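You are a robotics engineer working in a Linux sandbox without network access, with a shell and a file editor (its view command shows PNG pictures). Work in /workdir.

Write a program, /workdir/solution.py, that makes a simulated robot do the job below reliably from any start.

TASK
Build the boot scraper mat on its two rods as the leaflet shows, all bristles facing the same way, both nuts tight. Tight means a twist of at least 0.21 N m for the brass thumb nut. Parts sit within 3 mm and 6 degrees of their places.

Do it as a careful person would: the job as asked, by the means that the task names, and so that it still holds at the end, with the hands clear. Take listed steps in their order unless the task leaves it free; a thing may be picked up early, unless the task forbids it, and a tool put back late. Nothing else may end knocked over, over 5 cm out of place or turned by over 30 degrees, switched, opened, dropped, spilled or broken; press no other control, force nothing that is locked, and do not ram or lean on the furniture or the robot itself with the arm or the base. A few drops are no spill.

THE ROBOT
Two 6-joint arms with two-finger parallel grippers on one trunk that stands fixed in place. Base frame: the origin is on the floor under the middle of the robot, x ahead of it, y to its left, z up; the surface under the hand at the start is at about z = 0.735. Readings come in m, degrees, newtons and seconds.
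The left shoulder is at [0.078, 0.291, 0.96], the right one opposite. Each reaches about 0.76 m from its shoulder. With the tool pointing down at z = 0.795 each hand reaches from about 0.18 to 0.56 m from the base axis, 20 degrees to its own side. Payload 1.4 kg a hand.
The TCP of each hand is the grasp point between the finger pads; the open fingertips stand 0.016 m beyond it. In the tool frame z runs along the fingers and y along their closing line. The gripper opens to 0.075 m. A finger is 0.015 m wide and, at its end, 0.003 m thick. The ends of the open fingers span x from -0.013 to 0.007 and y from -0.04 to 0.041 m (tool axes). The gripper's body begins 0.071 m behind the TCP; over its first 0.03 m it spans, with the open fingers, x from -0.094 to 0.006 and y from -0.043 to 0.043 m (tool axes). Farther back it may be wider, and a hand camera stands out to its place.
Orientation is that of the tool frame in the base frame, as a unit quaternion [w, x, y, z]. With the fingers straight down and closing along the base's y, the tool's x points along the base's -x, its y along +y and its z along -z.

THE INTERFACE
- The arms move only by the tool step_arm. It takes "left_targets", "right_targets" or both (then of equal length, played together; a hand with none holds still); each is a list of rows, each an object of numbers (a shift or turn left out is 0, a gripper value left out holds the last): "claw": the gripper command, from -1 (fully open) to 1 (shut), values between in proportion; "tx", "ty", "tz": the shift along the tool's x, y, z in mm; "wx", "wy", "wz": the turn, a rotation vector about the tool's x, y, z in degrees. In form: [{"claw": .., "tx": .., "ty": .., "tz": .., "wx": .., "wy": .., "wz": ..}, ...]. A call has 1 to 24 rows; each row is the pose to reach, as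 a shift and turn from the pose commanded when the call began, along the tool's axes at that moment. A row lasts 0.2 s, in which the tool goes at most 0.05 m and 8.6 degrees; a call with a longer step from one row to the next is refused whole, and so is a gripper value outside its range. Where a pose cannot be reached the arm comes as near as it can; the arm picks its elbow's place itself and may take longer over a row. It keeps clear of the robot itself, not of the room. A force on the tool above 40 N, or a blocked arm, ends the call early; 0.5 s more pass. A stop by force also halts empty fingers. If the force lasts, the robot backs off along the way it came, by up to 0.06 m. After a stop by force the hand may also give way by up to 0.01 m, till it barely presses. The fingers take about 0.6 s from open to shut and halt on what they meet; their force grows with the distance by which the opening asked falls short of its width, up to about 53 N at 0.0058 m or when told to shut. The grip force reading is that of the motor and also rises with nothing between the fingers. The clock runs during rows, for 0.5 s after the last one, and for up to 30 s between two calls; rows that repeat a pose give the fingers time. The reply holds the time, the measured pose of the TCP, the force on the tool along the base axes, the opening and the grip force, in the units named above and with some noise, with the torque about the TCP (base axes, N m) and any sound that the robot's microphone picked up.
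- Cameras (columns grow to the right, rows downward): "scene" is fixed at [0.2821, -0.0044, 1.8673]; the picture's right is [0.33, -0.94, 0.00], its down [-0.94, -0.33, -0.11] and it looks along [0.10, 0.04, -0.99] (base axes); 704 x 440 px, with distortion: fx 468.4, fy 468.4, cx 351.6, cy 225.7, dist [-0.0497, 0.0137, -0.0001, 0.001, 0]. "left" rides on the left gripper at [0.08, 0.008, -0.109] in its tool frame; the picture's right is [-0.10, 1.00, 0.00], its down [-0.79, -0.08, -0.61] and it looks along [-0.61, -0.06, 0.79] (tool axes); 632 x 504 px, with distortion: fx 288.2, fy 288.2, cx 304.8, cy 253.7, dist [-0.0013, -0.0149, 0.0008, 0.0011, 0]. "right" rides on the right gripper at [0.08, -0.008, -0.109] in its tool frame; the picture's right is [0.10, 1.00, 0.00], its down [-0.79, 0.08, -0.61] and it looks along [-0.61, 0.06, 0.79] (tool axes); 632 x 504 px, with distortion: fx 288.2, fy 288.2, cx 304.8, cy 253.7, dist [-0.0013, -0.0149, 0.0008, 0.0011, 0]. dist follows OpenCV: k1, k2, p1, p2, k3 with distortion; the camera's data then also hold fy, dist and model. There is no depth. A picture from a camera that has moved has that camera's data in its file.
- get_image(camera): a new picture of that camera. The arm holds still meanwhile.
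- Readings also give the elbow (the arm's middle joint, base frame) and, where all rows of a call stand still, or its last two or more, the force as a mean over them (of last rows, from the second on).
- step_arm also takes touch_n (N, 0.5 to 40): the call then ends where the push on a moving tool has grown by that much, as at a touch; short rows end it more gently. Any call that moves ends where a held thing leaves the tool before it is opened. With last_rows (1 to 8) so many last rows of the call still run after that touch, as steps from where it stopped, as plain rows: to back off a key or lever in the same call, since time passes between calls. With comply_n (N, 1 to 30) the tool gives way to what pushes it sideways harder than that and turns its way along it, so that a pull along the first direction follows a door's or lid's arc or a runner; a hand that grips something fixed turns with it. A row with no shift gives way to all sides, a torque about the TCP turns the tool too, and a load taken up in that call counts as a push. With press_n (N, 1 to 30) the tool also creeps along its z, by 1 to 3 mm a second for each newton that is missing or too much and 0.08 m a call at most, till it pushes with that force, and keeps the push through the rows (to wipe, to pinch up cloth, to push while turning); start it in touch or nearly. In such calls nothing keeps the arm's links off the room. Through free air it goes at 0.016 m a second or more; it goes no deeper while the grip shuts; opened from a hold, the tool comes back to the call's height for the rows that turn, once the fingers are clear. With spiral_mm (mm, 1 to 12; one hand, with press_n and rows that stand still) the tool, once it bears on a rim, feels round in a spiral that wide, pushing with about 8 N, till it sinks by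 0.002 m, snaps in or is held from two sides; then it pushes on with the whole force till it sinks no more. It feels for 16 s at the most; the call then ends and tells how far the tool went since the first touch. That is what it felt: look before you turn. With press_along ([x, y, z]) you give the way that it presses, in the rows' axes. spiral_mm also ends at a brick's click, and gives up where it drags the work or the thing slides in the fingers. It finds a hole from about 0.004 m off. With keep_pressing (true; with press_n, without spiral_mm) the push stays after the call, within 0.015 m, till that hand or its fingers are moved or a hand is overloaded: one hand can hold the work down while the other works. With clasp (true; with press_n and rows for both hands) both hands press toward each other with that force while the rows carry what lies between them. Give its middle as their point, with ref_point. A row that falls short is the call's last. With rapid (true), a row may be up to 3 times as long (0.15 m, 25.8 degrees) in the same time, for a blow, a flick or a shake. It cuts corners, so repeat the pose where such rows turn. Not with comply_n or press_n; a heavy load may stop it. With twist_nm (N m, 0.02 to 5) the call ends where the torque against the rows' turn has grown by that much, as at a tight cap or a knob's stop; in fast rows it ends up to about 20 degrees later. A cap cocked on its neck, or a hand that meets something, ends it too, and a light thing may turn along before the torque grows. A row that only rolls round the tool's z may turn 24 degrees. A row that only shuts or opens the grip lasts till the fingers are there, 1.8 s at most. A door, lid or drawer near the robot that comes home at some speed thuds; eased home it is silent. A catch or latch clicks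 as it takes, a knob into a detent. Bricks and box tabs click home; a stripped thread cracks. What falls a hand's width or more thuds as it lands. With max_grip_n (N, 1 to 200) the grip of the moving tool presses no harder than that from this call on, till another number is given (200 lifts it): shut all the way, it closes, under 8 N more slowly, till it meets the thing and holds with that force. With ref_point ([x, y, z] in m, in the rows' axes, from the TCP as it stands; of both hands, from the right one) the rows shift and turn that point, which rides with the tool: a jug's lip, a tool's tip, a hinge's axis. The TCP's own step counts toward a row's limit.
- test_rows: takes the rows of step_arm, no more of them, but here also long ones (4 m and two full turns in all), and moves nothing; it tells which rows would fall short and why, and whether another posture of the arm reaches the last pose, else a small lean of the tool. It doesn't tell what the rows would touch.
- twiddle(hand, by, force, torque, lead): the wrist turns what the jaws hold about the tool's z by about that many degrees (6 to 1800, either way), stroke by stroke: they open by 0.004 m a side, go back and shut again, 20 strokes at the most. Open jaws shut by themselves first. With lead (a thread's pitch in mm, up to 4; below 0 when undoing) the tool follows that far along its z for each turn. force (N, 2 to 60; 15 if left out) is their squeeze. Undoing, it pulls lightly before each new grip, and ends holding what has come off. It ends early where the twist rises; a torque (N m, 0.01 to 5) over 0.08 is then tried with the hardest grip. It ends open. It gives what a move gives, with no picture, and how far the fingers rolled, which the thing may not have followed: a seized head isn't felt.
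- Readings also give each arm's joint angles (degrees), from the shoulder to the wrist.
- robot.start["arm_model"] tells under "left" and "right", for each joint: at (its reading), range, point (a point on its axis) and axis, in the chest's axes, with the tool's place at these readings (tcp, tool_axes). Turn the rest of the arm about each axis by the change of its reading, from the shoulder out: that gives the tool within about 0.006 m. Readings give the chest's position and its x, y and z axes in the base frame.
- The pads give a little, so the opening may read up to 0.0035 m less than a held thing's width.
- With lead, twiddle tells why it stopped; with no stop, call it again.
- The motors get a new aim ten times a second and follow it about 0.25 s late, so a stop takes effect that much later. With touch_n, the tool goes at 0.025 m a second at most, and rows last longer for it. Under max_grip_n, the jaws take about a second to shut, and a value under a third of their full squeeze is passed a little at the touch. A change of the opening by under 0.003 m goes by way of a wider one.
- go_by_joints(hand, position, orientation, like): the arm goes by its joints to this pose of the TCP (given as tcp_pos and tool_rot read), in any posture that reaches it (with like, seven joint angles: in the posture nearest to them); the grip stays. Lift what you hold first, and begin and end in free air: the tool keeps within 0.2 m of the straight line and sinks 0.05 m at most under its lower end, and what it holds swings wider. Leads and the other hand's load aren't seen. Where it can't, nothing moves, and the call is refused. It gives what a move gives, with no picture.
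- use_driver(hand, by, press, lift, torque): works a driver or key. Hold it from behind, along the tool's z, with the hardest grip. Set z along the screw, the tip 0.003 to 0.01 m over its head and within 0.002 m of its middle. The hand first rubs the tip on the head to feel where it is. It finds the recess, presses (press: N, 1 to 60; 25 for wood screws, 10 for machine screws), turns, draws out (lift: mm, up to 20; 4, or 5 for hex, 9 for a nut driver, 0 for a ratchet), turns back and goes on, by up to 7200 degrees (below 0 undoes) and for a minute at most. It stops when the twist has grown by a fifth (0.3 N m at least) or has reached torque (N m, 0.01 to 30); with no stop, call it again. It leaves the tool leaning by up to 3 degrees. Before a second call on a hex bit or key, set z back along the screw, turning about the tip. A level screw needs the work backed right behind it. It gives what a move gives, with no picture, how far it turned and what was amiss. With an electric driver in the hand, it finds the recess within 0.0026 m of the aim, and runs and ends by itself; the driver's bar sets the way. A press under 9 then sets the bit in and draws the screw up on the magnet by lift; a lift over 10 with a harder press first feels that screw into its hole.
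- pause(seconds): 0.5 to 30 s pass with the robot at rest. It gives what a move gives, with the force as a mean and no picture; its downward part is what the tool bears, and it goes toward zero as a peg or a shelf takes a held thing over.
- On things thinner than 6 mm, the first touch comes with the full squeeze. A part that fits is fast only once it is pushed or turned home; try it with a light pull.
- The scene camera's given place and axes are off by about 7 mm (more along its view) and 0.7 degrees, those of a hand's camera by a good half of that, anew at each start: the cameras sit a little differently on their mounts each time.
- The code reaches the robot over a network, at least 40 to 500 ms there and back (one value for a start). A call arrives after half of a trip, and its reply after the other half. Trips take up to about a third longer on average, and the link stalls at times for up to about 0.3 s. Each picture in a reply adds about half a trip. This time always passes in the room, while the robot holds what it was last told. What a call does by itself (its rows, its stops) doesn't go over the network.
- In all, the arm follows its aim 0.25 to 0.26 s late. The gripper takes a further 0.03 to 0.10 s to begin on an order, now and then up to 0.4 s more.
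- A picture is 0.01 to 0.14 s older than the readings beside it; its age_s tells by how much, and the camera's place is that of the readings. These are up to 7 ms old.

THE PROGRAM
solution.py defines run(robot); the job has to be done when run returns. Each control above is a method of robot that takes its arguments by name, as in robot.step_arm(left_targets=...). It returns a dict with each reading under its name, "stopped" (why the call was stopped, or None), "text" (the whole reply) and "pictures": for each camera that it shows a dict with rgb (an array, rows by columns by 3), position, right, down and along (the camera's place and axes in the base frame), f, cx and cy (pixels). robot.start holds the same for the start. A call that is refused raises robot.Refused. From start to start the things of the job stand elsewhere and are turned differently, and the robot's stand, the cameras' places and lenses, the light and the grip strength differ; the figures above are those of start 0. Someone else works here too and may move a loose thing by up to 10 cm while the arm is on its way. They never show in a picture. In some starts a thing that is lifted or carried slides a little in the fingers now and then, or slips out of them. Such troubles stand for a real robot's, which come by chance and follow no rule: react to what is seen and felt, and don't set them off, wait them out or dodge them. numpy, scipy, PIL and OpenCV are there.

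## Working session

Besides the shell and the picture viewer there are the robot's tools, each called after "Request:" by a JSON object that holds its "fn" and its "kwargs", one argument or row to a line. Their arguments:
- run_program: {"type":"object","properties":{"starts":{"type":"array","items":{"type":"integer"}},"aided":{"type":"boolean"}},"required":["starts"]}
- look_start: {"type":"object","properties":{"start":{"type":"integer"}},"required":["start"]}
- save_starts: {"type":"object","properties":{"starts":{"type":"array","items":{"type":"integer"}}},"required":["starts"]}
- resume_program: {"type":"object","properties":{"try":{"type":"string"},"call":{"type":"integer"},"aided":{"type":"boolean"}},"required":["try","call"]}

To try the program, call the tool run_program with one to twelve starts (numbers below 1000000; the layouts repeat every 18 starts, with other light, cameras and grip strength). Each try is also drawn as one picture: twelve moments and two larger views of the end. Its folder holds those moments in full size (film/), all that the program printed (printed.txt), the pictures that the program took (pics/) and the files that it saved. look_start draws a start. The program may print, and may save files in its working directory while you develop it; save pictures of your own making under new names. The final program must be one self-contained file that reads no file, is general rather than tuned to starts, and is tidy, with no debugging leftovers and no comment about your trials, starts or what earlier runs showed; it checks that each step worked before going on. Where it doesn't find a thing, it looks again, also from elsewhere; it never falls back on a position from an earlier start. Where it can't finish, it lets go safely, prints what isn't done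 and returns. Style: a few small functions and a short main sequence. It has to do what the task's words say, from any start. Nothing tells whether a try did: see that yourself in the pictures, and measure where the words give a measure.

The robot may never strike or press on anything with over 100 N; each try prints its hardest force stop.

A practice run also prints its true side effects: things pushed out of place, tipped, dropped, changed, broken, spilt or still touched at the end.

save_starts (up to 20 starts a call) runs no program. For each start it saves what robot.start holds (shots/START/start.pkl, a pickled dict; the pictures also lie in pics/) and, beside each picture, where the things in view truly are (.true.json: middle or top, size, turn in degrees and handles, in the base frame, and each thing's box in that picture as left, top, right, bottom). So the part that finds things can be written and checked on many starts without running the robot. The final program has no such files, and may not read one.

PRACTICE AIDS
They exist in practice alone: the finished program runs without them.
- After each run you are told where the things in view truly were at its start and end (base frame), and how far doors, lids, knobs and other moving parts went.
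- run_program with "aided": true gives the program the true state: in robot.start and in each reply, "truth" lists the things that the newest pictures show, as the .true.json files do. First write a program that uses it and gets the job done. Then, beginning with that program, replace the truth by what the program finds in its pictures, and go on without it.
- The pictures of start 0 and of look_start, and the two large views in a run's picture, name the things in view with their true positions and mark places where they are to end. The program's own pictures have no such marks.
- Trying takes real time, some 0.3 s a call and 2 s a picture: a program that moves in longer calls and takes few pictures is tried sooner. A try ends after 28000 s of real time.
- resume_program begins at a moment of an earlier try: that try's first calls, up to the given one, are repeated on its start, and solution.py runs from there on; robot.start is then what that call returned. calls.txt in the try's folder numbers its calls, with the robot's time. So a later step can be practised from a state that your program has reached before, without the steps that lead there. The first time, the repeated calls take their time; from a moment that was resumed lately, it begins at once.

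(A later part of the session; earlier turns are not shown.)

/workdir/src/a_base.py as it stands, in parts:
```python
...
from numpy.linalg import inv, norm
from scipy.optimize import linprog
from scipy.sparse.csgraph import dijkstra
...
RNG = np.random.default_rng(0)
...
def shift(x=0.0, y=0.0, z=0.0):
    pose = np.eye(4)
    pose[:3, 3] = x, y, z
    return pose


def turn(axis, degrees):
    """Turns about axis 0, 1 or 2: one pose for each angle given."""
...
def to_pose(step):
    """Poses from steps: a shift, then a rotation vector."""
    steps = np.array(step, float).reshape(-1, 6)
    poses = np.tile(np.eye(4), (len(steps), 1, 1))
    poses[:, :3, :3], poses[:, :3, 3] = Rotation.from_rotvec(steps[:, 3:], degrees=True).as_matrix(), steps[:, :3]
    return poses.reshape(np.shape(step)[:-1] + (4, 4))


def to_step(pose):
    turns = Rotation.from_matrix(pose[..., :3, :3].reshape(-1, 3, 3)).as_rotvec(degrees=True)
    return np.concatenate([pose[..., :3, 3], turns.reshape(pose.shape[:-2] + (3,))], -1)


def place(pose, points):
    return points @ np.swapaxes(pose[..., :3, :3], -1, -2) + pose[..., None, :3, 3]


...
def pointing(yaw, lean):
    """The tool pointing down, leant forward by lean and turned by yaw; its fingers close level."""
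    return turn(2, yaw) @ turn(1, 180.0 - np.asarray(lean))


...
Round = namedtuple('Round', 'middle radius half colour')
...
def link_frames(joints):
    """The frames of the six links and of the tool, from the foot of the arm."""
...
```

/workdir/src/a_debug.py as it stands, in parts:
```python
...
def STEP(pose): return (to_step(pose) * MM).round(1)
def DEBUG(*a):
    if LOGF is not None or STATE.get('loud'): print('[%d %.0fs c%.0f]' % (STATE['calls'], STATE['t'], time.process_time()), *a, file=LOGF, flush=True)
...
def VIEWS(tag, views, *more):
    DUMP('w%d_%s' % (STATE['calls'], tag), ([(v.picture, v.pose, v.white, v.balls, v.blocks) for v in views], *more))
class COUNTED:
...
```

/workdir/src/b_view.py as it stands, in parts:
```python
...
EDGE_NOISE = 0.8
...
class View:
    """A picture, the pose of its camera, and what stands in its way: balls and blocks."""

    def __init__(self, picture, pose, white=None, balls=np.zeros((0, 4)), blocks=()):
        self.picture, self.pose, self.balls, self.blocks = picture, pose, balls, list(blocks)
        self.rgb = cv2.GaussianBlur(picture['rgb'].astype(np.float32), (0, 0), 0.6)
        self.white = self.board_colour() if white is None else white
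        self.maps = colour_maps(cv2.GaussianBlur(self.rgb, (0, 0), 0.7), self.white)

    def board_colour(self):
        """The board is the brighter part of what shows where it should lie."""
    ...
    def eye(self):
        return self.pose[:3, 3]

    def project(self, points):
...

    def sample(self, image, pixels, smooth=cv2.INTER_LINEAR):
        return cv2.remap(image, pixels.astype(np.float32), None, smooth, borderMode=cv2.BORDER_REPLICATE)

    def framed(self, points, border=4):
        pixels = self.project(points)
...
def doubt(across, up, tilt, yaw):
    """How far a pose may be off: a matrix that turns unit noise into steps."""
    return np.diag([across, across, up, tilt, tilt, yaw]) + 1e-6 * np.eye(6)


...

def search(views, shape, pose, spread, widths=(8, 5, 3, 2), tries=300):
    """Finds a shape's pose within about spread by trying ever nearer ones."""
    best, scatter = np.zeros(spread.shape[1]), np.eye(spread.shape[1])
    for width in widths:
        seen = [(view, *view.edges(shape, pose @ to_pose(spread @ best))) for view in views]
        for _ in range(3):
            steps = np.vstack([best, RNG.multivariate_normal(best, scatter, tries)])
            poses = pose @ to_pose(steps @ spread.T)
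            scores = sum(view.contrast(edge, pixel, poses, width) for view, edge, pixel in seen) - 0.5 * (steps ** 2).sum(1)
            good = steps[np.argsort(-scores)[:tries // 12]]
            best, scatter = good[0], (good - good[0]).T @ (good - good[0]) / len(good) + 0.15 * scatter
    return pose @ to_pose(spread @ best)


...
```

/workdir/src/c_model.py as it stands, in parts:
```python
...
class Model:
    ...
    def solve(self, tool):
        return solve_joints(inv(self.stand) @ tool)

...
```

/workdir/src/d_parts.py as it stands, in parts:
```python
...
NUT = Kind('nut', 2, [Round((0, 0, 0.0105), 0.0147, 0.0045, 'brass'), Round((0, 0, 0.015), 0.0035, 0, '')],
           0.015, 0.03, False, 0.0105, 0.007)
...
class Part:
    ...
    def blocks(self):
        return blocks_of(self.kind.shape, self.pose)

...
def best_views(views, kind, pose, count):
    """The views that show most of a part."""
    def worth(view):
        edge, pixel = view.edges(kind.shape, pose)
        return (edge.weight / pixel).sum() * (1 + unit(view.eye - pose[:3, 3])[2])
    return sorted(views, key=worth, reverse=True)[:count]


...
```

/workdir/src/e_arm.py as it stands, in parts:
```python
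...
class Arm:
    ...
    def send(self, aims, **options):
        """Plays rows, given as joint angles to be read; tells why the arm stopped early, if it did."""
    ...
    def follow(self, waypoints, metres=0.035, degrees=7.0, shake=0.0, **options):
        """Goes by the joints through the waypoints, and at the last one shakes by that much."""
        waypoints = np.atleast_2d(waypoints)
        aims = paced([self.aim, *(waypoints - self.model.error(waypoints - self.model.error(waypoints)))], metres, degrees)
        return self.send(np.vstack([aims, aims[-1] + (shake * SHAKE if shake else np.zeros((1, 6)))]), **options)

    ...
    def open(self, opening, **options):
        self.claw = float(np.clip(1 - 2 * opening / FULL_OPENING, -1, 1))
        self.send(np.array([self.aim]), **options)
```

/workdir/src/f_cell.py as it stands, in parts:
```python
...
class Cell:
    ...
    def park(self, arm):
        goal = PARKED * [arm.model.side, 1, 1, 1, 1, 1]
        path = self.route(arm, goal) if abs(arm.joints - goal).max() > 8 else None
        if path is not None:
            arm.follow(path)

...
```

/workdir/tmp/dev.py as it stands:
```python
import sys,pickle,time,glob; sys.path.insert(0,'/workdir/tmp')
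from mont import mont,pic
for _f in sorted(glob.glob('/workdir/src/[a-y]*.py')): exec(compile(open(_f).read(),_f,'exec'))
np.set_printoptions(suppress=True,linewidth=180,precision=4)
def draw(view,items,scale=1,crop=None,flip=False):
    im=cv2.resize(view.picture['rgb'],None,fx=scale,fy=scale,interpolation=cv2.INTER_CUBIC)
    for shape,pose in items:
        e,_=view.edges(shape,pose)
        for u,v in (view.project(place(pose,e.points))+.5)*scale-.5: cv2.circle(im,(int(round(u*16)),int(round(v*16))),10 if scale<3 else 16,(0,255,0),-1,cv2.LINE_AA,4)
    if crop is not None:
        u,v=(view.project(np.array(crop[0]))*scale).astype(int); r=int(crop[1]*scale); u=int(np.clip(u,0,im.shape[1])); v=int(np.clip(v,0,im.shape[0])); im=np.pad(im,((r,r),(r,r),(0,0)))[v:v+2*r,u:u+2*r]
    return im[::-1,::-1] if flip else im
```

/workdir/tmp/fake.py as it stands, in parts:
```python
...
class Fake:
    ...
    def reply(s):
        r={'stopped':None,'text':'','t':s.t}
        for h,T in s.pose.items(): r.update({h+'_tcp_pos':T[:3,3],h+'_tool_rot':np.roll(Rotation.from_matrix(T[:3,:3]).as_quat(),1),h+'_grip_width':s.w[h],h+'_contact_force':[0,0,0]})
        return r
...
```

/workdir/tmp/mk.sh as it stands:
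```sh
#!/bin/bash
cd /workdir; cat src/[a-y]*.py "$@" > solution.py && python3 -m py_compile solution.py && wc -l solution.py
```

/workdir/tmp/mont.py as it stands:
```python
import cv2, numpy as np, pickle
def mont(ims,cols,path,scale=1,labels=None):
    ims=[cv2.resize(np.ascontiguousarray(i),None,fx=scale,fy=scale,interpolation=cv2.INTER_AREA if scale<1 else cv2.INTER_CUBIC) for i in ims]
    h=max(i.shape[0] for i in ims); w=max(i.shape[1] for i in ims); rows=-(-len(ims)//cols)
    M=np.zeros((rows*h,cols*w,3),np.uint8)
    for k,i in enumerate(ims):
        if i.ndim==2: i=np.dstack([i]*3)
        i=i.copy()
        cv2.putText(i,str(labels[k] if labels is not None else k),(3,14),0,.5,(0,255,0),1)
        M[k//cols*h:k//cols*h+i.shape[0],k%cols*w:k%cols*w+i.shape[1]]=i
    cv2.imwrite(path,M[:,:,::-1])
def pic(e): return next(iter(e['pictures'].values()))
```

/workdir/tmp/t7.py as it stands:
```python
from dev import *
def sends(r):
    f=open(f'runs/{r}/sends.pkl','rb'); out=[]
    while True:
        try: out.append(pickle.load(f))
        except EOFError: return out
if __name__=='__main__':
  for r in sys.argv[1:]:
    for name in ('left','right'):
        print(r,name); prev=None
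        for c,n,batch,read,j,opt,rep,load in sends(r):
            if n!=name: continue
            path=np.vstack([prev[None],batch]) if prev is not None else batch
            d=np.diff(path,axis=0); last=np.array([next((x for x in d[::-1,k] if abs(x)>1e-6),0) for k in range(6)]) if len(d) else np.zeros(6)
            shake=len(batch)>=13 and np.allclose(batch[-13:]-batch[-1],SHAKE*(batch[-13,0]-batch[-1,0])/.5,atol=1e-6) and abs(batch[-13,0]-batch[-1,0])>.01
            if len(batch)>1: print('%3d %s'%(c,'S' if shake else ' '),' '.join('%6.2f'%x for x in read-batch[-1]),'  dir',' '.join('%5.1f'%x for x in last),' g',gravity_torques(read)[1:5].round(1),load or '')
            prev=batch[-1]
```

```bash
cd /workdir && cat > tmp/x4.py <<'E'


def run(robot):
    cell = Cell(COUNTED(robot))
    arm = cell.arms[1]
    for a in cell.arms: a.follow(a.joints + [0, -10, 0, 0, 0, 0])
    cell.park(cell.arms[0])
    out = []
    for tool in (shift(-0.07, -0.1, 0.3) @ pointing(10, 90) @ turn(2, -90), shift(-0.07, -0.1, 0.27) @ pointing(30, 40)):
        arm.follow(arm.model.solve(tool))
        base = arm.aim.copy(); rows = []
        s = np.array([1, 1, -1, 1, 1, 1])
        for k, n in ((-3, 4), (-1, 4), (-0.5, 2), (-0.3, 1), (-0.2, 1), (-0.1, 1), (0, 1), (0, 6), (1, 4), (0.5, 1), (0, 1), (-0.5, 1), (-1, 1), (-2, 2), (-3, 2), (0, 4), (-3, 3), (0, 8), (-3, 3), (0, 1)):
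            arm.send(np.linspace(arm.aim, base + k * s, n + 1)[1:])
            DEBUG('X', k, n, ((arm.read - base) * s - k).round(2), np.round(arm.reply['right_contact_force'], 1), np.round(arm.reply['right_moment'], 2))
        DEBUG('X', base.round())
E
tmp/mk.sh tmp/x4.py
```

```text
1405 solution.py
```

Request:
{"fn": "run_program", "kwargs": {
  "starts": [4,21]
}}

```text
start 4: the program ran to its end; ended at 55 s after 45 calls; force stops 0; side effects: none; picture: runs/009_start4/film.png
truly, at the start (base frame, m): coir bristle bar middle [0.441, 0.124, 0.758], turned 0.0 degrees; black spacer middle [0.278, -0.033, 0.755], turned 58.0 degrees; black spacer middle [0.427, 0.062, 0.755], turned 71.0 degrees; dark wooden slat middle [0.442, -0.295, 0.756], turned 0.0 degrees; black spacer middle [0.536, -0.113, 0.755], turned 142.0 degrees; black spacer middle [0.334, -0.015, 0.755], turned 82.0 degrees; coir bristle bar middle [0.441, 0.201, 0.758], turned 0.0 degrees; black spacer middle [0.446, -0.25, 0.755], turned 91.0 degrees; black spacer middle [0.526, -0.161, 0.755], turned 112.0 degrees; dark wooden slat middle [0.442, -0.365, 0.756], turned 0.0 degrees; black spacer middle [0.395, -0.087, 0.755], turned 63.0 degrees; black spacer middle [0.339, -0.156, 0.755], turned 143.0 degrees; coir bristle bar middle [0.441, 0.278, 0.758], turned 0.0 degrees; dark wooden slat middle [0.386, -0.511, 0.754], turned 40.0 degrees; wide washer middle [0.321, 0.057, 0.76], turned 90.0 degrees; wide washer middle [0.386, 0.057, 0.76], turned 90.0 degrees
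truly, at the end (base frame, m): coir bristle bar middle [0.441, 0.124, 0.758], turned 0.0 degrees; black spacer middle [0.278, -0.033, 0.755], turned 58.0 degrees; black spacer middle [0.427, 0.062, 0.755], turned 71.0 degrees; dark wooden slat middle [0.442, -0.295, 0.756], turned 0.0 degrees; black spacer middle [0.536, -0.113, 0.755], turned 142.0 degrees; black spacer middle [0.334, -0.015, 0.755], turned 82.0 degrees; coir bristle bar middle [0.441, 0.201, 0.758], turned 0.0 degrees; black spacer middle [0.446, -0.25, 0.755], turned 91.0 degrees; black spacer middle [0.526, -0.161, 0.755], turned 112.0 degrees; dark wooden slat middle [0.442, -0.365, 0.756], turned 0.0 degrees; black spacer middle [0.395, -0.087, 0.755], turned 63.0 degrees; black spacer middle [0.339, -0.156, 0.755], turned 143.0 degrees; coir bristle bar middle [0.441, 0.278, 0.758], turned 0.0 degrees; dark wooden slat middle [0.386, -0.511, 0.754], turned 40.0 degrees; wide washer middle [0.321, 0.057, 0.76], turned 90.0 degrees; wide washer middle [0.386, 0.057, 0.76], turned 90.0 degrees

start 21: the program ran to its end; ended at 75 s after 45 calls; force stops 0; side effects: none; picture: runs/009_start21/film.png
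truly, at the start (base frame, m): coir bristle bar middle [0.541, 0.174, 0.758], turned 0.0 degrees; black spacer middle [0.446, -0.065, 0.755], turned -91.0 degrees; black spacer middle [0.373, -0.223, 0.755], turned 81.0 degrees; dark wooden slat middle [0.542, -0.245, 0.756], turned 0.0 degrees; black spacer middle [0.636, -0.153, 0.755], turned -32.0 degrees; black spacer middle [0.477, -0.129, 0.755], turned -167.0 degrees; coir bristle bar middle [0.504, 0.268, 0.758], turned -178.0 degrees; black spacer middle [0.387, -0.075, 0.755], turned 30.0 degrees; black spacer middle [0.379, 0.105, 0.755], turned 101.0 degrees; dark wooden slat middle [0.542, -0.315, 0.756], turned 0.0 degrees; black spacer middle [0.641, 0.119, 0.755], turned -147.0 degrees; black spacer middle [0.632, -0.103, 0.755], turned -95.0 degrees; coir bristle bar middle [0.519, 0.38, 0.755], turned -162.0 degrees; dark wooden slat middle [0.543, -0.473, 0.753], turned 59.0 degrees; wide washer middle [0.421, 0.107, 0.76], turned 90.0 degrees; wide washer middle [0.486, 0.107, 0.76], turned 90.0 degrees
truly, at the end (base frame, m): coir bristle bar middle [0.541, 0.174, 0.758], turned 0.0 degrees; black spacer middle [0.446, -0.065, 0.755], turned -91.0 degrees; black spacer middle [0.373, -0.223, 0.755], turned 81.0 degrees; dark wooden slat middle [0.542, -0.245, 0.756], turned 0.0 degrees; black spacer middle [0.636, -0.153, 0.755], turned -32.0 degrees; black spacer middle [0.477, -0.129, 0.755], turned -167.0 degrees; coir bristle bar middle [0.504, 0.268, 0.758], turned -178.0 degrees; black spacer middle [0.387, -0.075, 0.755], turned 30.0 degrees; black spacer middle [0.379, 0.105, 0.755], turned 101.0 degrees; dark wooden slat middle [0.542, -0.315, 0.756], turned 0.0 degrees; black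 spacer middle [0.641, 0.119, 0.755], turned -147.0 degrees; black spacer middle [0.632, -0.103, 0.755], turned -95.0 degrees; coir bristle bar middle [0.519, 0.38, 0.755], turned -162.0 degrees; dark wooden slat middle [0.543, -0.473, 0.753], turned 59.0 degrees; wide washer middle [0.421, 0.107, 0.76], turned 90.0 degrees; wide washer middle [0.486, 0.107, 0.76], turned 90.0 degrees
```

```bash
cd /workdir && for s in 4 21; do grep " X " runs/009_start$s/debug.txt | cut -d' ' -f5- | cut -c1-60; done
```

```text
-3 4 [ 0.54  0.53  0.56  0.12 -0.13  0.22] [0.3 0.6 0.8] [-0
-1 4 [-0.17 -0.29 -0.68 -0.48 -0.48 -0.5 ] [-0.8 -1.3  0.2] 
-0.5 2 [-0.1  -0.4  -0.34  0.03 -0.81 -0.39] [-0.7 -1.2  0.5
-0.3 1 [-0.28 -0.51 -0.38  0.23 -0.69 -0.22] [-0.3 -1.1  0.2
-0.2 1 [-0.17 -0.14 -0.29  0.11 -0.6  -0.29] [ 0.  -0.5 -0.3
-0.1 1 [-0.27 -0.19 -0.35 -0.34 -0.12 -0.42] [ 0.1  0.5 -0.5
0 1 [-0.26 -0.18 -0.45  0.11 -0.34 -0.13] [-0.1 -0.6  0.6] [
0 6 [-0.25 -0.18 -0.42  0.14 -0.35 -0.13] [-0.7 -0.2 -1.4] [
1 4 [-0.19 -0.02 -0.35 -0.27 -0.74 -0.2 ] [-0.1 -0.7  0.9] [
0.5 1 [ 0.02  0.56  0.18  0.12 -0.12  0.08] [ 0.  -0.1  1. ]
0 1 [0.15 0.42 0.32 0.32 0.24 0.3 ] [ 0.1  0.6 -0.1] [ 0.03 
-0.5 1 [0.21 0.69 0.49 0.31 0.2  0.44] [0.5 0.6 0.3] [-0.01 
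-1 1 [0.29 0.68 0.68 0.25 0.03 0.52] [-0.5  1.2 -0.7] [0.03 
-2 2 [ 0.32 -0.02  0.53  1.23  0.23  0.79] [ 0.5  0.4 -0.4] 
-3 2 [ 0.42  0.45  0.27  0.02 -0.18  0.01] [ 0.6  0.  -0.2] 
0 4 [-0.02  0.07 -0.63 -0.92 -0.63 -0.42] [ 0.  -0.1 -0.4] [
-3 3 [0.28 0.49 0.09 0.11 0.47 0.2 ] [-0.1  1.6  0.1] [0.01 
0 8 [-0.29 -0.49 -0.63 -0.35 -0.36 -0.41] [-0.5 -0.3 -0.3] [
-3 3 [ 0.26 -0.11  0.45  0.64 -0.19  0.33] [-0.3 -0.3  0.6] 
0 1 [-0.08 -0.56 -0.64 -0.39 -0.74 -0.43] [-0.3  0.4 -0.4] [
[ 55.  -3.  61. -59. -45. -90.]
-3 4 [0.15 0.49 0.32 0.31 0.38 0.31] [0.2 0.9 0.5] [ 0.03 -0
-1 4 [-0.25 -0.29 -0.37 -0.09 -0.49 -0.22] [-0.9 -0.7 -0.1] 
-0.5 2 [-0.43 -0.37 -0.75 -0.59  0.03 -0.48] [-1.1 -1.4 -1.3
-0.3 1 [-0.14 -0.54 -0.97 -0.86 -0.39 -0.27] [-1.6  0.3 -1.1
-0.2 1 [-0.04 -0.6  -0.94 -0.89 -0.52 -0.19] [-0.6 -0.3 -0.7
-0.1 1 [-0.12 -0.29 -0.54 -0.43 -0.38 -0.23] [-0.6 -0.8  1. 
0 1 [-0.14 -0.27 -0.49 -0.38 -0.65 -0.18] [ 0.  -0.9 -0.4] [
0 6 [-0.13 -0.36 -0.61 -0.55 -0.58 -0.15] [ 0.1 -0.3 -0.7] [
1 4 [-0.27 -0.6  -0.79 -0.68 -0.13 -0.42] [-0.5 -0.5 -0.4] [
0.5 1 [ 0.01 -0.   -0.11 -0.03  0.18  0.18] [1.1 0.5 0.3] [-
0 1 [0.16 0.38 0.14 0.15 0.31 0.16] [-0.9  0.1 -0.8] [-0.03 
-0.5 1 [0.03 0.56 0.61 0.62 0.42 0.35] [0.5 1.2 0.4] [-0.01 
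-1 1 [0.16 0.58 0.57 0.57 0.34 0.34] [ 1.4  1.4 -0.2] [ 0.01
-2 2 [0.29 0.52 0.25 0.43 0.26 0.69] [0.9 1.  0.2] [-0.01  0
-3 2 [0.17 0.59 0.29 0.39 0.42 0.36] [1.4 0.6 0.3] [ 0.01  0
0 4 [-0.06 -0.41 -0.46 -0.37 -0.48 -0.17] [-1.9 -1.4 -0.2] [
-3 3 [0.45 0.69 0.88 0.96 0.08 0.65] [0.8 0.8 1.1] [-0.01  0
0 8 [-0.09 -0.21 -0.36 -0.33 -0.58 -0.11] [-0.1 -0.6 -0.9] [
-3 3 [0.25 0.45 0.53 0.71 0.28 0.26] [0.8 0.9 0.8] [0.05 0.0
0 1 [ 0.03 -0.33 -0.63 -0.35 -0.73 -0.04] [-0.7 -0.6 -1. ] [
[32. -4. 16. 37. -2.  2.]
-3 4 [ 0.26  0.26  0.03 -0.1   0.27  0.14] [0.4 0.6 0.2] [-0
-1 4 [-0.4  -0.11 -0.99 -1.06  0.04 -0.39] [-0.1 -0.6  0.2] 
-0.5 2 [-0.29 -0.29 -0.82 -0.93 -0.39 -0.21] [ 0.3 -0.6 -0.5
-0.3 1 [-0.22 -0.46 -0.79 -0.04 -0.41 -0.3 ] [ 0.6 -0.8  0.1
-0.2 1 [-0.16 -0.19 -0.54 -0.33 -0.56 -0.53] [-0.9 -0.3  0.2
-0.1 1 [-0.41 -0.32 -0.32 -0.2  -0.09 -0.32] [ 0.1 -0.4  0.5
0 1 [-0.37 -0.41 -0.32 -0.13  0.06 -0.3 ] [ 0.3 -0.7 -0.8] [
0 6 [-0.36 -0.39 -0.31 -0.13  0.05 -0.3 ] [-0.3  0.1  0.5] [
1 4 [-0.09 -0.57 -0.59 -0.07 -0.54 -0.11] [-1.4 -0.7  0.6] [
0.5 1 [ 0.12 -0.1  -0.15 -0.03 -0.05  0.23] [ 0.1 -0.1 -0.4]
0 1 [ 0.34  0.23 -0.06 -0.4   0.17  0.13] [ 0.5  0.5 -1.1] [
-0.5 1 [ 0.46  0.23  0.24 -0.   -0.16  0.26] [ 0.   1.  -1.4
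-1 1 [ 0.37 -0.08  0.18  0.22  0.18  0.05] [0.6 0.3 1.2] [0.
-2 2 [ 0.63 -0.06  0.21  0.45 -0.18  0.16] [-0.1 -1.   0.6] 
-3 2 [0.41 0.49 0.32 0.03 0.05 0.25] [ 1.1  1.2 -1.2] [ 0.01
0 4 [ 0.06 -0.27 -0.36 -0.42 -0.65 -0.22] [-1.1 -0.7  1. ] [
-3 3 [0.39 0.46 0.43 0.38 0.31 0.18] [ 0.   2.  -1.1] [0.04 
0 8 [-0.16 -0.55 -0.36  0.3  -0.37 -0.05] [ 0.2 -0.5  0.7] [
-3 3 [0.36 0.46 0.37 0.22 0.39 0.39] [ 1.   0.1 -0.5] [ 0.02
0 1 [ 0.2  -0.75 -0.79 -0.22 -0.8   0.01] [-0.6 -1.  -0.2] [
[ 55.  -3.  61. -59. -45. -90.]
-3 4 [-0.15  0.49  0.44  0.64  0.76 -0.19] [0.8 0.4 0. ] [ 0
-1 4 [-0.11 -0.52 -0.58 -0.34 -0.3  -0.41] [-1.2 -0.5 -0.1] 
-0.5 2 [-0.11 -0.32 -0.55 -0.58 -0.45 -0.34] [ 0.  -0.3 -0.5
-0.3 1 [ 0.04 -0.19 -0.62 -0.63 -0.61 -0.37] [-0.6 -0.4 -0.4
-0.2 1 [ 0.11 -0.31 -0.59 -0.44 -0.59 -0.14] [-1.1 -1.4 -0.6
-0.1 1 [ 0.15 -0.39 -0.46 -0.36 -0.68 -0.1 ] [0.5 0.9 0.4] [
0 1 [ 0.08 -0.4  -0.47 -0.19 -0.34 -0.2 ] [-0.4  0.  -1.1] [
0 6 [ 0.1  -0.39 -0.41 -0.14 -0.35 -0.19] [-0.9 -0.5 -0.9] [
1 4 [-0.34 -0.27 -0.37 -0.24  0.04 -0.51] [-0.6 -0.9  0.4] [
0.5 1 [ 0.01  0.21  0.16  0.13 -0.08 -0.04] [0.3 0.7 0.3] [0
0 1 [0.28 0.57 0.46 0.52 0.28 0.3 ] [0.8 0.8 0.7] [ 0.03  0.
-0.5 1 [ 0.41  0.14 -0.1   0.15  0.13  0.24] [1.7 1.3 0.8] [
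-1 1 [0.34 0.26 0.15 0.39 0.17 0.19] [1.5 0.4 0.6] [-0.04  0
-2 2 [ 0.39  0.32  0.23  0.36 -0.11  0.37] [ 0.6  0.9 -1.6] 
-3 2 [0.37 0.64 0.59 0.44 0.23 0.47] [0.7 0.8 0.8] [-0.01  0
0 4 [-0.05 -0.31 -0.22 -0.11 -0.42 -0.24] [-0.7 -1.5 -0.9] [
-3 3 [0.14 0.5  0.31 0.3  0.43 0.2 ] [1.3 0.3 2. ] [-0.03  0
0 8 [-0.2  -0.41 -0.53 -0.33 -0.37 -0.25] [-0.8  0.1 -1.1] [
-3 3 [-0.02  0.98  1.34  1.04  0.78 -0.06] [0.4 0.5 0.3] [0.
0 1 [-0.54  0.02 -0.13 -0.28 -0.15 -0.4 ] [-2.  -1.2 -1.3] [
[32. -4. 16. 37. -2.  2.]
```

```bash
cd /workdir && cat > tmp/t8.py <<'E'
from t7 import *
for r in ('009_start4','009_start21'):
    S=[s for s in sends(r) if s[1]=='right']
    for c,n,batch,read,j,opt,rep,load in S[-41:]:
        A,B=link_frames(batch[-1])[-1],link_frames(read)[-1]
        if r.endswith('4'): print(c,len(batch),((B-A)[:3,3]*1e3).round(1),Rotation.from_matrix(B[:3,:3]@A[:3,:3].T).as_rotvec(degrees=True).round(2))
print(S[-1][6]); print(S[-2][6])
E
python3 tmp/t8.py
```

```text
5 4 [-0.1  4.6 -0.1] [0.14 0.08 0.42]
6 4 [-1.1 -4.4 -0.7] [-0.41 -0.12 -0.66]
7 2 [-0.9 -4.3  0.4] [-0.35 -0.06 -0.92]
8 1 [-0.4 -5.2  0.1] [-0.29  0.03 -0.97]
9 1 [-0.3 -3.6 -1. ] [-0.5   0.11 -0.77]
10 1 [ 0.1 -3.   0.3] [-0.27 -0.17 -0.39]
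11 1 [-0.1 -3.8 -1.9] [-0.44  0.2  -0.6 ]
12 6 [-0.1 -3.7 -1.8] [-0.44  0.2  -0.6 ]
13 4 [-0.  -4.2 -1. ] [-0.25 -0.01 -0.92]
14 1 [ 0.7  0.9 -2.5] [-0.33  0.29 -0.1 ]
15 1 [ 0.5  2.9 -1.6] [-0.05  0.29  0.39]
16 1 [ 0.8  3.9 -2.2] [0.01 0.36 0.42]
17 1 [ 0.9  4.3 -0.9] [0.31 0.22 0.33]
18 2 [ 0.1  3.8 -0.7] [0.23 0.48 0.57]
19 2 [-0.4  3.  -0.9] [-0.14  0.13  0.24]
20 4 [-1.1 -3.5 -1.3] [-0.23 -0.19 -0.65]
21 3 [ 0.1  3.8 -2.4] [-0.21  0.3   0.76]
22 8 [-0.6 -4.9  0.3] [-0.23 -0.19 -0.65]
23 3 [-0.1  1.8  1.2] [0.27 0.09 0.08]
24 1 [-1.5 -5.   0.7] [-0.17 -0.24 -0.83]
25 15 [-1.  -0.3 -5.4] [-0.84  0.14  0.24]
26 4 [-0.6  2.4 -1.7] [0.2  0.64 0.19]
27 4 [ 0.5 -3.5 -0.4] [-0.44 -0.27 -0.41]
28 2 [ 0.8 -3.1 -1.3] [-0.14 -0.32 -0.05]
29 1 [ 0.4 -2.4 -1.1] [-0.18 -0.61 -0.19]
30 1 [ 0.4 -2.  -0.4] [-0.14 -0.74 -0.24]
31 1 [ 0.6 -2.1 -0.8] [-0.27 -0.38 -0.2 ]
32 1 [ 1.  -2.8 -0.7] [-0.43 -0.46 -0.42]
33 6 [ 0.9 -2.5 -0.6] [-0.3  -0.53 -0.39]
34 4 [ 0.6 -2.6  0.1] [-0.04 -0.61 -0.03]
35 1 [-0.6  0.5 -0.6] [ 0.17  0.2  -0.01]
36 1 [-0.8  2.  -1.8] [0.08 0.5  0.24]
37 1 [-0.5  1.7 -0.9] [0.16 0.77 0.04]
38 1 [-0.7  2.2 -1.2] [0.1  0.73 0.12]
39 2 [-1.7  2.7 -2.6] [ 0.23  0.91 -0.05]
40 2 [-1.   2.5 -2.7] [0.15 0.85 0.2 ]
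41 4 [ 0.4 -2.   0.3] [-0.24 -0.51 -0.25]
42 3 [-1.4  3.5 -0.6] [0.08 0.87 0.03]
43 8 [ 1.  -2.1 -0.3] [-0.33 -0.43 -0.38]
44 3 [-1.4  2.3 -0.9] [0.03 0.71 0.25]
45 1 [-0.1 -2.3 -1.3] [-0.46 -0.35 -0.41]
{'stopped': None, 'text': "t: 75.1\nleft_tcp_pos: [0.2287, 0.4161, 1.0632]\nleft_tool_rot: [0.205, -0.294, 0.931, 0.065]\nleft_contact_force: [0.5, 0.3, -0.5]\nleft_moment: [0.01, -0.03, -0.02]\nleft_grip_width: 0.0749\nleft_grasp_force: 0.1\nleft_joint angles: [-34.5, -24.2, 0.0, 104.9, 74.5, 90.2, 0.5]\nleft_elbow: [-0.015, 0.2529, 1.201]\nright_tcp_pos: [0.3825, -0.1035, 1.0181]\nright_tool_rot: [0.336, -0.241, 0.906, 0.086]\nright_contact_force: [-2.0, -1.2, -1.3]\nright_moment: [0.02, -0.05, -0.03]\nright_grip_width: 0.0751\nright_grasp_force: 0.0\nright_joint angles: [31.9, -3.7, 0.0, 106.1, 37.0, 91.7, 1.4]\nright_elbow: [0.06, -0.3001, 1.2225]\nright joints allow a turn about the tool's z of: [120.0, -120.0]\nchest position: [-0.0, -0.0, 0.9599]\nchest axes: [[1.0, 0.0, 0.0], [0.0, 1.0, 0.0], [0.0, 0.0, 1.0]]", 't': 75.1, 'left_tcp_pos': [0.2287, 0.4161, 1.0632], 'left_tool_rot': [0.205, -0.294, 0.931, 0.065], 'left_contact_force': [0.5, 0.3, -0.5], 'left_moment': [0.01, -0.03, -0.02], 'left_grip_width': 0.0749, 'left_grasp_force': 0.1, 'left_joint angles': [-34.5, -24.2, 0.0, 104.9, 74.5, 90.2, 0.5], 'left_elbow': [-0.015, 0.2529, 1.201], 'right_tcp_pos': [0.3825, -0.1035, 1.0181], 'right_tool_rot': [0.336, -0.241, 0.906, 0.086], 'right_contact_force': [-2.0, -1.2, -1.3], 'right_moment': [0.02, -0.05, -0.03], 'right_grip_width': 0.0751, 'right_grasp_force': 0.0, 'right_joint angles': [31.9, -3.7, 0.0, 106.1, 37.0, 91.7, 1.4], 'right_elbow': [0.06, -0.3001, 1.2225], "right joints allow a turn about the tool's z of": [120.0, -120.0], 'chest position': [-0.0, -0.0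, 0.9599], 'chest axes': [[1.0, 0.0, 0.0], [0.0, 1.0, 0.0], [0.0, 0.0, 1.0]]}
{'stopped': None, 'text': "t: 73.9\nleft_tcp_pos: [0.2288, 0.416, 1.0632]\nleft_tool_rot: [0.205, -0.294, 0.931, 0.064]\nleft_contact_force: [0.0, 0.7, 0.1]\nleft_moment: [-0.01, -0.02, -0.01]\nleft_grip_width: 0.0749\nleft_grasp_force: 0.1\nleft_joint angles: [-34.5, -24.2, 0.0, 104.9, 74.5, 90.2, 0.5]\nleft_elbow: [-0.015, 0.2529, 1.201]\nright_tcp_pos: [0.3932, -0.1255, 1.0247]\nright_tool_rot: [0.361, -0.234, 0.901, 0.059]\nright_contact_force: [0.4, 0.5, 0.3]\nright_moment: [0.01, 0.01, 0.0]\nright_grip_width: 0.0751\nright_grasp_force: 0.1\nright_joint angles: [29.5, -5.9, 0.0, 107.8, 35.2, 94.0, -1.1]\nright_elbow: [0.0528, -0.303, 1.2211]\nright joints allow a turn about the tool's z of: [120.0, -120.0]\nchest position: [-0.0, -0.0, 0.9599]\nchest axes: [[1.0, 0.0, 0.0], [0.0, 1.0, 0.0], [0.0, 0.0, 1.0]]", 't': 73.9, 'left_tcp_pos': [0.2288, 0.416, 1.0632], 'left_tool_rot': [0.205, -0.294, 0.931, 0.064], 'left_contact_force': [0.0, 0.7, 0.1], 'left_moment': [-0.01, -0.02, -0.01], 'left_grip_width': 0.0749, 'left_grasp_force': 0.1, 'left_joint angles': [-34.5, -24.2, 0.0, 104.9, 74.5, 90.2, 0.5], 'left_elbow': [-0.015, 0.2529, 1.201], 'right_tcp_pos': [0.3932, -0.1255, 1.0247], 'right_tool_rot': [0.361, -0.234, 0.901, 0.059], 'right_contact_force': [0.4, 0.5, 0.3], 'right_moment': [0.01, 0.01, 0.0], 'right_grip_width': 0.0751, 'right_grasp_force': 0.1, 'right_joint angles': [29.5, -5.9, 0.0, 107.8, 35.2, 94.0, -1.1], 'right_elbow': [0.0528, -0.303, 1.2211], "right joints allow a turn about the tool's z of": [120.0, -120.0], 'chest position': [-0.0, -0.0, 0.9599], 'chest axes': [[1.0, 0.0, 0.0], [0.0, 1.0, 0.0], [0.0, 0.0, 1.0]]}
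```

```bash
cd /workdir && python3 - <<'E'
p='/workdir/src/b_view.py'; s=open(p).read()
s=s.replace('''    """A picture, the pose of its camera, and what stands in its way: balls and blocks."""
''','''    """A picture, the pose of its camera, how far things may seem off in it, and what hides them: balls and blocks."""
''').replace('''        self.rgb = cv2.GaussianBlur(picture''','''        self.spread = np.zeros((6, 6))
        self.rgb = cv2.GaussianBlur(picture''')
a=s.index('def search('); b=s.index('CELL = ')
s=s[:a]+'''def carried(pose, spread):
    """A doubt about the fixture's frame, as it tells on a pose in that frame."""
    return to_step(inv(pose) @ to_pose(1e-3 * spread.T) @ pose).T / 1e-3


def search(views, shape, pose, spread, widths, lead=0.0, tries=200):
    """Finds a shape's pose within about spread by trying ever nearer ones; lead scatters where it begins."""
    best, scatter = lead * RNG.normal(size=spread.shape[1]), np.eye(spread.shape[1])
    for width in widths:
        seen = [(view, *view.edges(shape, pose @ to_pose(spread @ best))) for view in views]
        for _ in range(3):
            steps = np.vstack([best, RNG.multivariate_normal(best, scatter, tries)])
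            poses = pose @ to_pose(steps @ spread.T)
            scores = sum(view.contrast(edge, pixel, poses, width) for view, edge, pixel in seen) - 0.5 * (steps ** 2).sum(1)
            good = steps[np.argsort(-scores)[:tries // 12]]
            best, scatter = good[0], (good - good[0]).T @ (good - good[0]) / len(good) + 0.15 * scatter
    return pose @ to_pose(spread @ best)


class Fit(namedtuple('Fit', 'pose spread shown met contrast slopes misses')):
    """A shape laid on pictures: for each one, how much outline shows, how much of it met an edge, and the step in
    colour across it. The misses that are left, with their slopes, hold for a fit to a single picture."""

    @property
    def support(self):
        return self.met.sum() / (self.shown.sum() + 1)

    @property
    def merit(self):
        return self.support * self.contrast


NUDGE = np.array([1e-5] * 3 + [1e-3] * 3)
NUDGES = to_pose(np.vstack([np.zeros(6), np.diag(NUDGE)]))


def misses_of(view, pose, edge, pixels, normal, clear, span):
    """By how many pixels an outline misses the traced edges, and those misses and their slopes, weighted."""
    miss = ((view.project(place(pose @ NUDGES, edge.points)) - pixels) * normal).sum(-1)
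    trust = edge.weight * clear / np.sqrt(1 + (miss[0] / (0.25 * span)) ** 2) / EDGE_NOISE
    return np.where(clear, miss[0], np.inf), miss[0] * trust, ((miss[1:] - miss[0]) * trust).T / NUDGE


def refine(views, shape, prior, spread, pose=None, spans=(2.5, 2, 1.5)):
    """Lays a shape's outline on the edges in the pictures, keeping it within about spread of the prior pose."""
    pose = prior if pose is None else pose
    stiffness = inv(np.linalg.cholesky(spread @ spread.T))
    drifts, count = np.zeros((len(views), 6)), len(views)
    levers = [carried(pose, view.spread) for view in views]

    def seeming():
        return [pose @ to_pose(lever @ drift) for lever, drift in zip(levers, drifts)]

    for span in spans:
        edges = [view.edges(shape, seen) for view, seen in zip(views, seeming())]
        traces = [view.trace(place(seen, edge.points), edge.outward @ seen[:3, :3].T, span)
                  for view, seen, (edge, _) in zip(views, seeming(), edges)]
        for _ in range(4):
            plain, misses, slopes = zip(*(misses_of(view, seen, edge, *trace, span)
                                          for view, seen, (edge, _), trace in zip(views, seeming(), edges, traces)))
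            system = np.block([[np.vstack(slopes), block_diag(*map(np.dot, slopes, levers))],
                               [block_diag(stiffness, np.eye(6 * count))]])
            step = np.linalg.lstsq(system, -np.hstack([*misses, stiffness @ to_step(inv(prior) @ pose), *drifts]), rcond=None)[0]
            pose, drifts = pose @ to_pose(step[:6]), drifts + step[6:].reshape(-1, 6)
    shown = np.array([edge.weight.sum() for edge, _ in edges])
    met = np.array([edge.weight @ (abs(miss) < 0.8) for (edge, _), miss in zip(edges, plain)])
    contrast = sum(view.contrast(*edge, seen[None], 2)[0] for view, edge, seen in zip(views, edges, seeming()))
    contrast /= sum(edge.weight[edge.colour != ''].sum() for edge, _ in edges) + 1
    basis, brief = np.linalg.qr(np.vstack([slopes[0], np.zeros((6, 6))]))
    return Fit(pose, np.linalg.cholesky(inv(system.T @ system)[:6, :6]), shown, met, contrast, brief,
               basis[:-6].T @ (misses[0] + slopes[0] @ step[:6]))


def locate(views, shape, prior, spread, widths, attempts, near=None):
    """The best fit of several searches; it ends early once two of them agree on a good one."""
    fits = [refine(views, shape, prior, spread, spans=(4, 3, 2, 1.5))]
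    for attempt in range(attempts):
        found = search(views, shape, prior, spread if near is None else near, widths, lead=0.8 * (attempt % 2))
        fits = sorted(fits + [refine(views, shape, prior, spread, found)], key=lambda fit: -fit.merit)
        if fits[1].support > 0.72 and fits[1].merit > 0.94 * fits[0].merit:
            break
    return fits[0]


'''+s[b:]
s=s.replace('''    def sample(self, image, pixels, smooth=cv2.INTER_LINEAR):
''','''    def sample(self, image, pixels, smooth=cv2.INTER_LINEAR):
        if not pixels.size:
            return np.zeros(pixels.shape[:-1] + image.shape[2:], np.float32)
''')
open(p,'w').write(s)
p='/workdir/src/a_base.py'; s=open(p).read()
s=s.replace("from scipy.optimize","from scipy.linalg import block_diag\nfrom scipy.optimize")
open(p,'w').write(s)
E
cat >> tmp/dev.py <<'E'
def loadviews(f,spread=None):
    d=pickle.load(open(f,'rb')); V=[]
    for x in d[0]:
        v=View(*x[:5]); V.append(v)
        if len(x)>5: v.spread=x[5]
        elif spread is not None: v.spread=spread
    return (V,)+tuple(d[1:])
def sends(r):
    f=open(f'runs/{r}/sends.pkl','rb'); out=[]
    while True:
        try: out.append(pickle.load(f))
        except EOFError: return out
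E
sed -i 's/v.white, v.balls, v.blocks) for v in views/v.white, v.balls, v.blocks, v.spread) for v in views/' src/a_debug.py
cat > tmp/t9.py <<'E'
from dev import *
sp=doubt(.001,.001,.15,.15)
C=[]
for f in ('w50_held','w53_held','w42_lying'):
    V,_,pose=loadviews(f'runs/008_start0/{f}.pkl',sp); C.append((V,pose,doubt(.003,.003,2,0) if 'held' in f else doubt(.003,.001,.5,0)))
for r,ps in (('008_start0',[(50.4,30.3),(-53.6,-337.3)]),('008_start17',[(-89.9,-143.8),(-150.3,-108.9)])):
    V,=loadviews(glob.glob(f'runs/{r}/w*survey.pkl')[0],sp)
    for p in ps:
        pose=shift(p[0]/1e3,p[1]/1e3); C.append((best_views(V,NUT,pose,3),pose,doubt(.002,.0005,.5,0)))
def shape(d):
    R,lo,hi,r,b,top,h=np.array(d)/1e3
    return [Round((0,0,(lo+hi)/2),R,(hi-lo)/2,'brass'),Round((0,0,top),h,0,''),Round((0,0,(b+.002)/2),r,(.002-b)/2,'brass')]
d=[14.7,4.8,14.8,8,0,15,3.8]
poses=[locate(V,shape(d),pose,s,(5,3,2),4).pose for V,pose,s in C]
def score(d): return np.array([(lambda f:f.support)(refine(V,shape(d),pose,s,p,spans=(2,1.5))) for (V,pose,s),p in zip(C,poses)])
best=score(d); print(best)
for it in range(3):
    for k in (0,1,2,3,5,6):
        for e in (-.6,-.25,.25,.6):
            d2=list(d); d2[k]+=e; s=score(d2)
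            if s.sum()>best.sum()+.01: best,d=s,d2
    print(np.round(d,2),best.round(2))
    poses=[refine(V,shape(d),pose,s,p).pose for (V,pose,s),p in zip(C,poses)]
ims=[]
for (V,pose,s),p in zip(C,poses):
    print(STEP(p))
    for v in V[:2]:
        k=288/norm(v.eye-p[:3,3])*.028; ims.append(cv2.resize(draw(v,[(shape(d),p)],6,(p[:3,3]+[0,0,.007],k),True),(360,360)))
mont(ims,5,'tmp/a.png')
E
python3 tmp/t9.py
```

```text
[0.6675 0.6791 0.7139 0.7477 0.7485 0.7236 0.7254]
[14.45  4.55 14.8   8.    0.   15.    3.8 ] [0.68 0.66 0.81 0.75 0.75 0.77 0.69]
[14.45  4.55 14.8   8.    0.   15.    3.8 ] [0.68 0.66 0.81 0.75 0.75 0.77 0.69]
[14.45  4.55 14.55  8.    0.   15.    3.8 ] [0.68 0.66 0.82 0.75 0.73 0.77 0.72]
[ -0.7 -99.6 228.1   0.5  -0.5  90.4]
[  0.  -95.5 229.    1.   -0.9  90.2]
[ -55.5 -338.3    1.    -0.1   -0.2    0. ]
[50.5 30.5  0.1  0.  -0.1  0. ]
[ -53.9 -338.     0.     0.1    0.     0. ]
[ -90.  -143.9    0.1    0.     0.1    0. ]
[-150.3 -109.     0.1   -0.    -0.1   -0. ]
```

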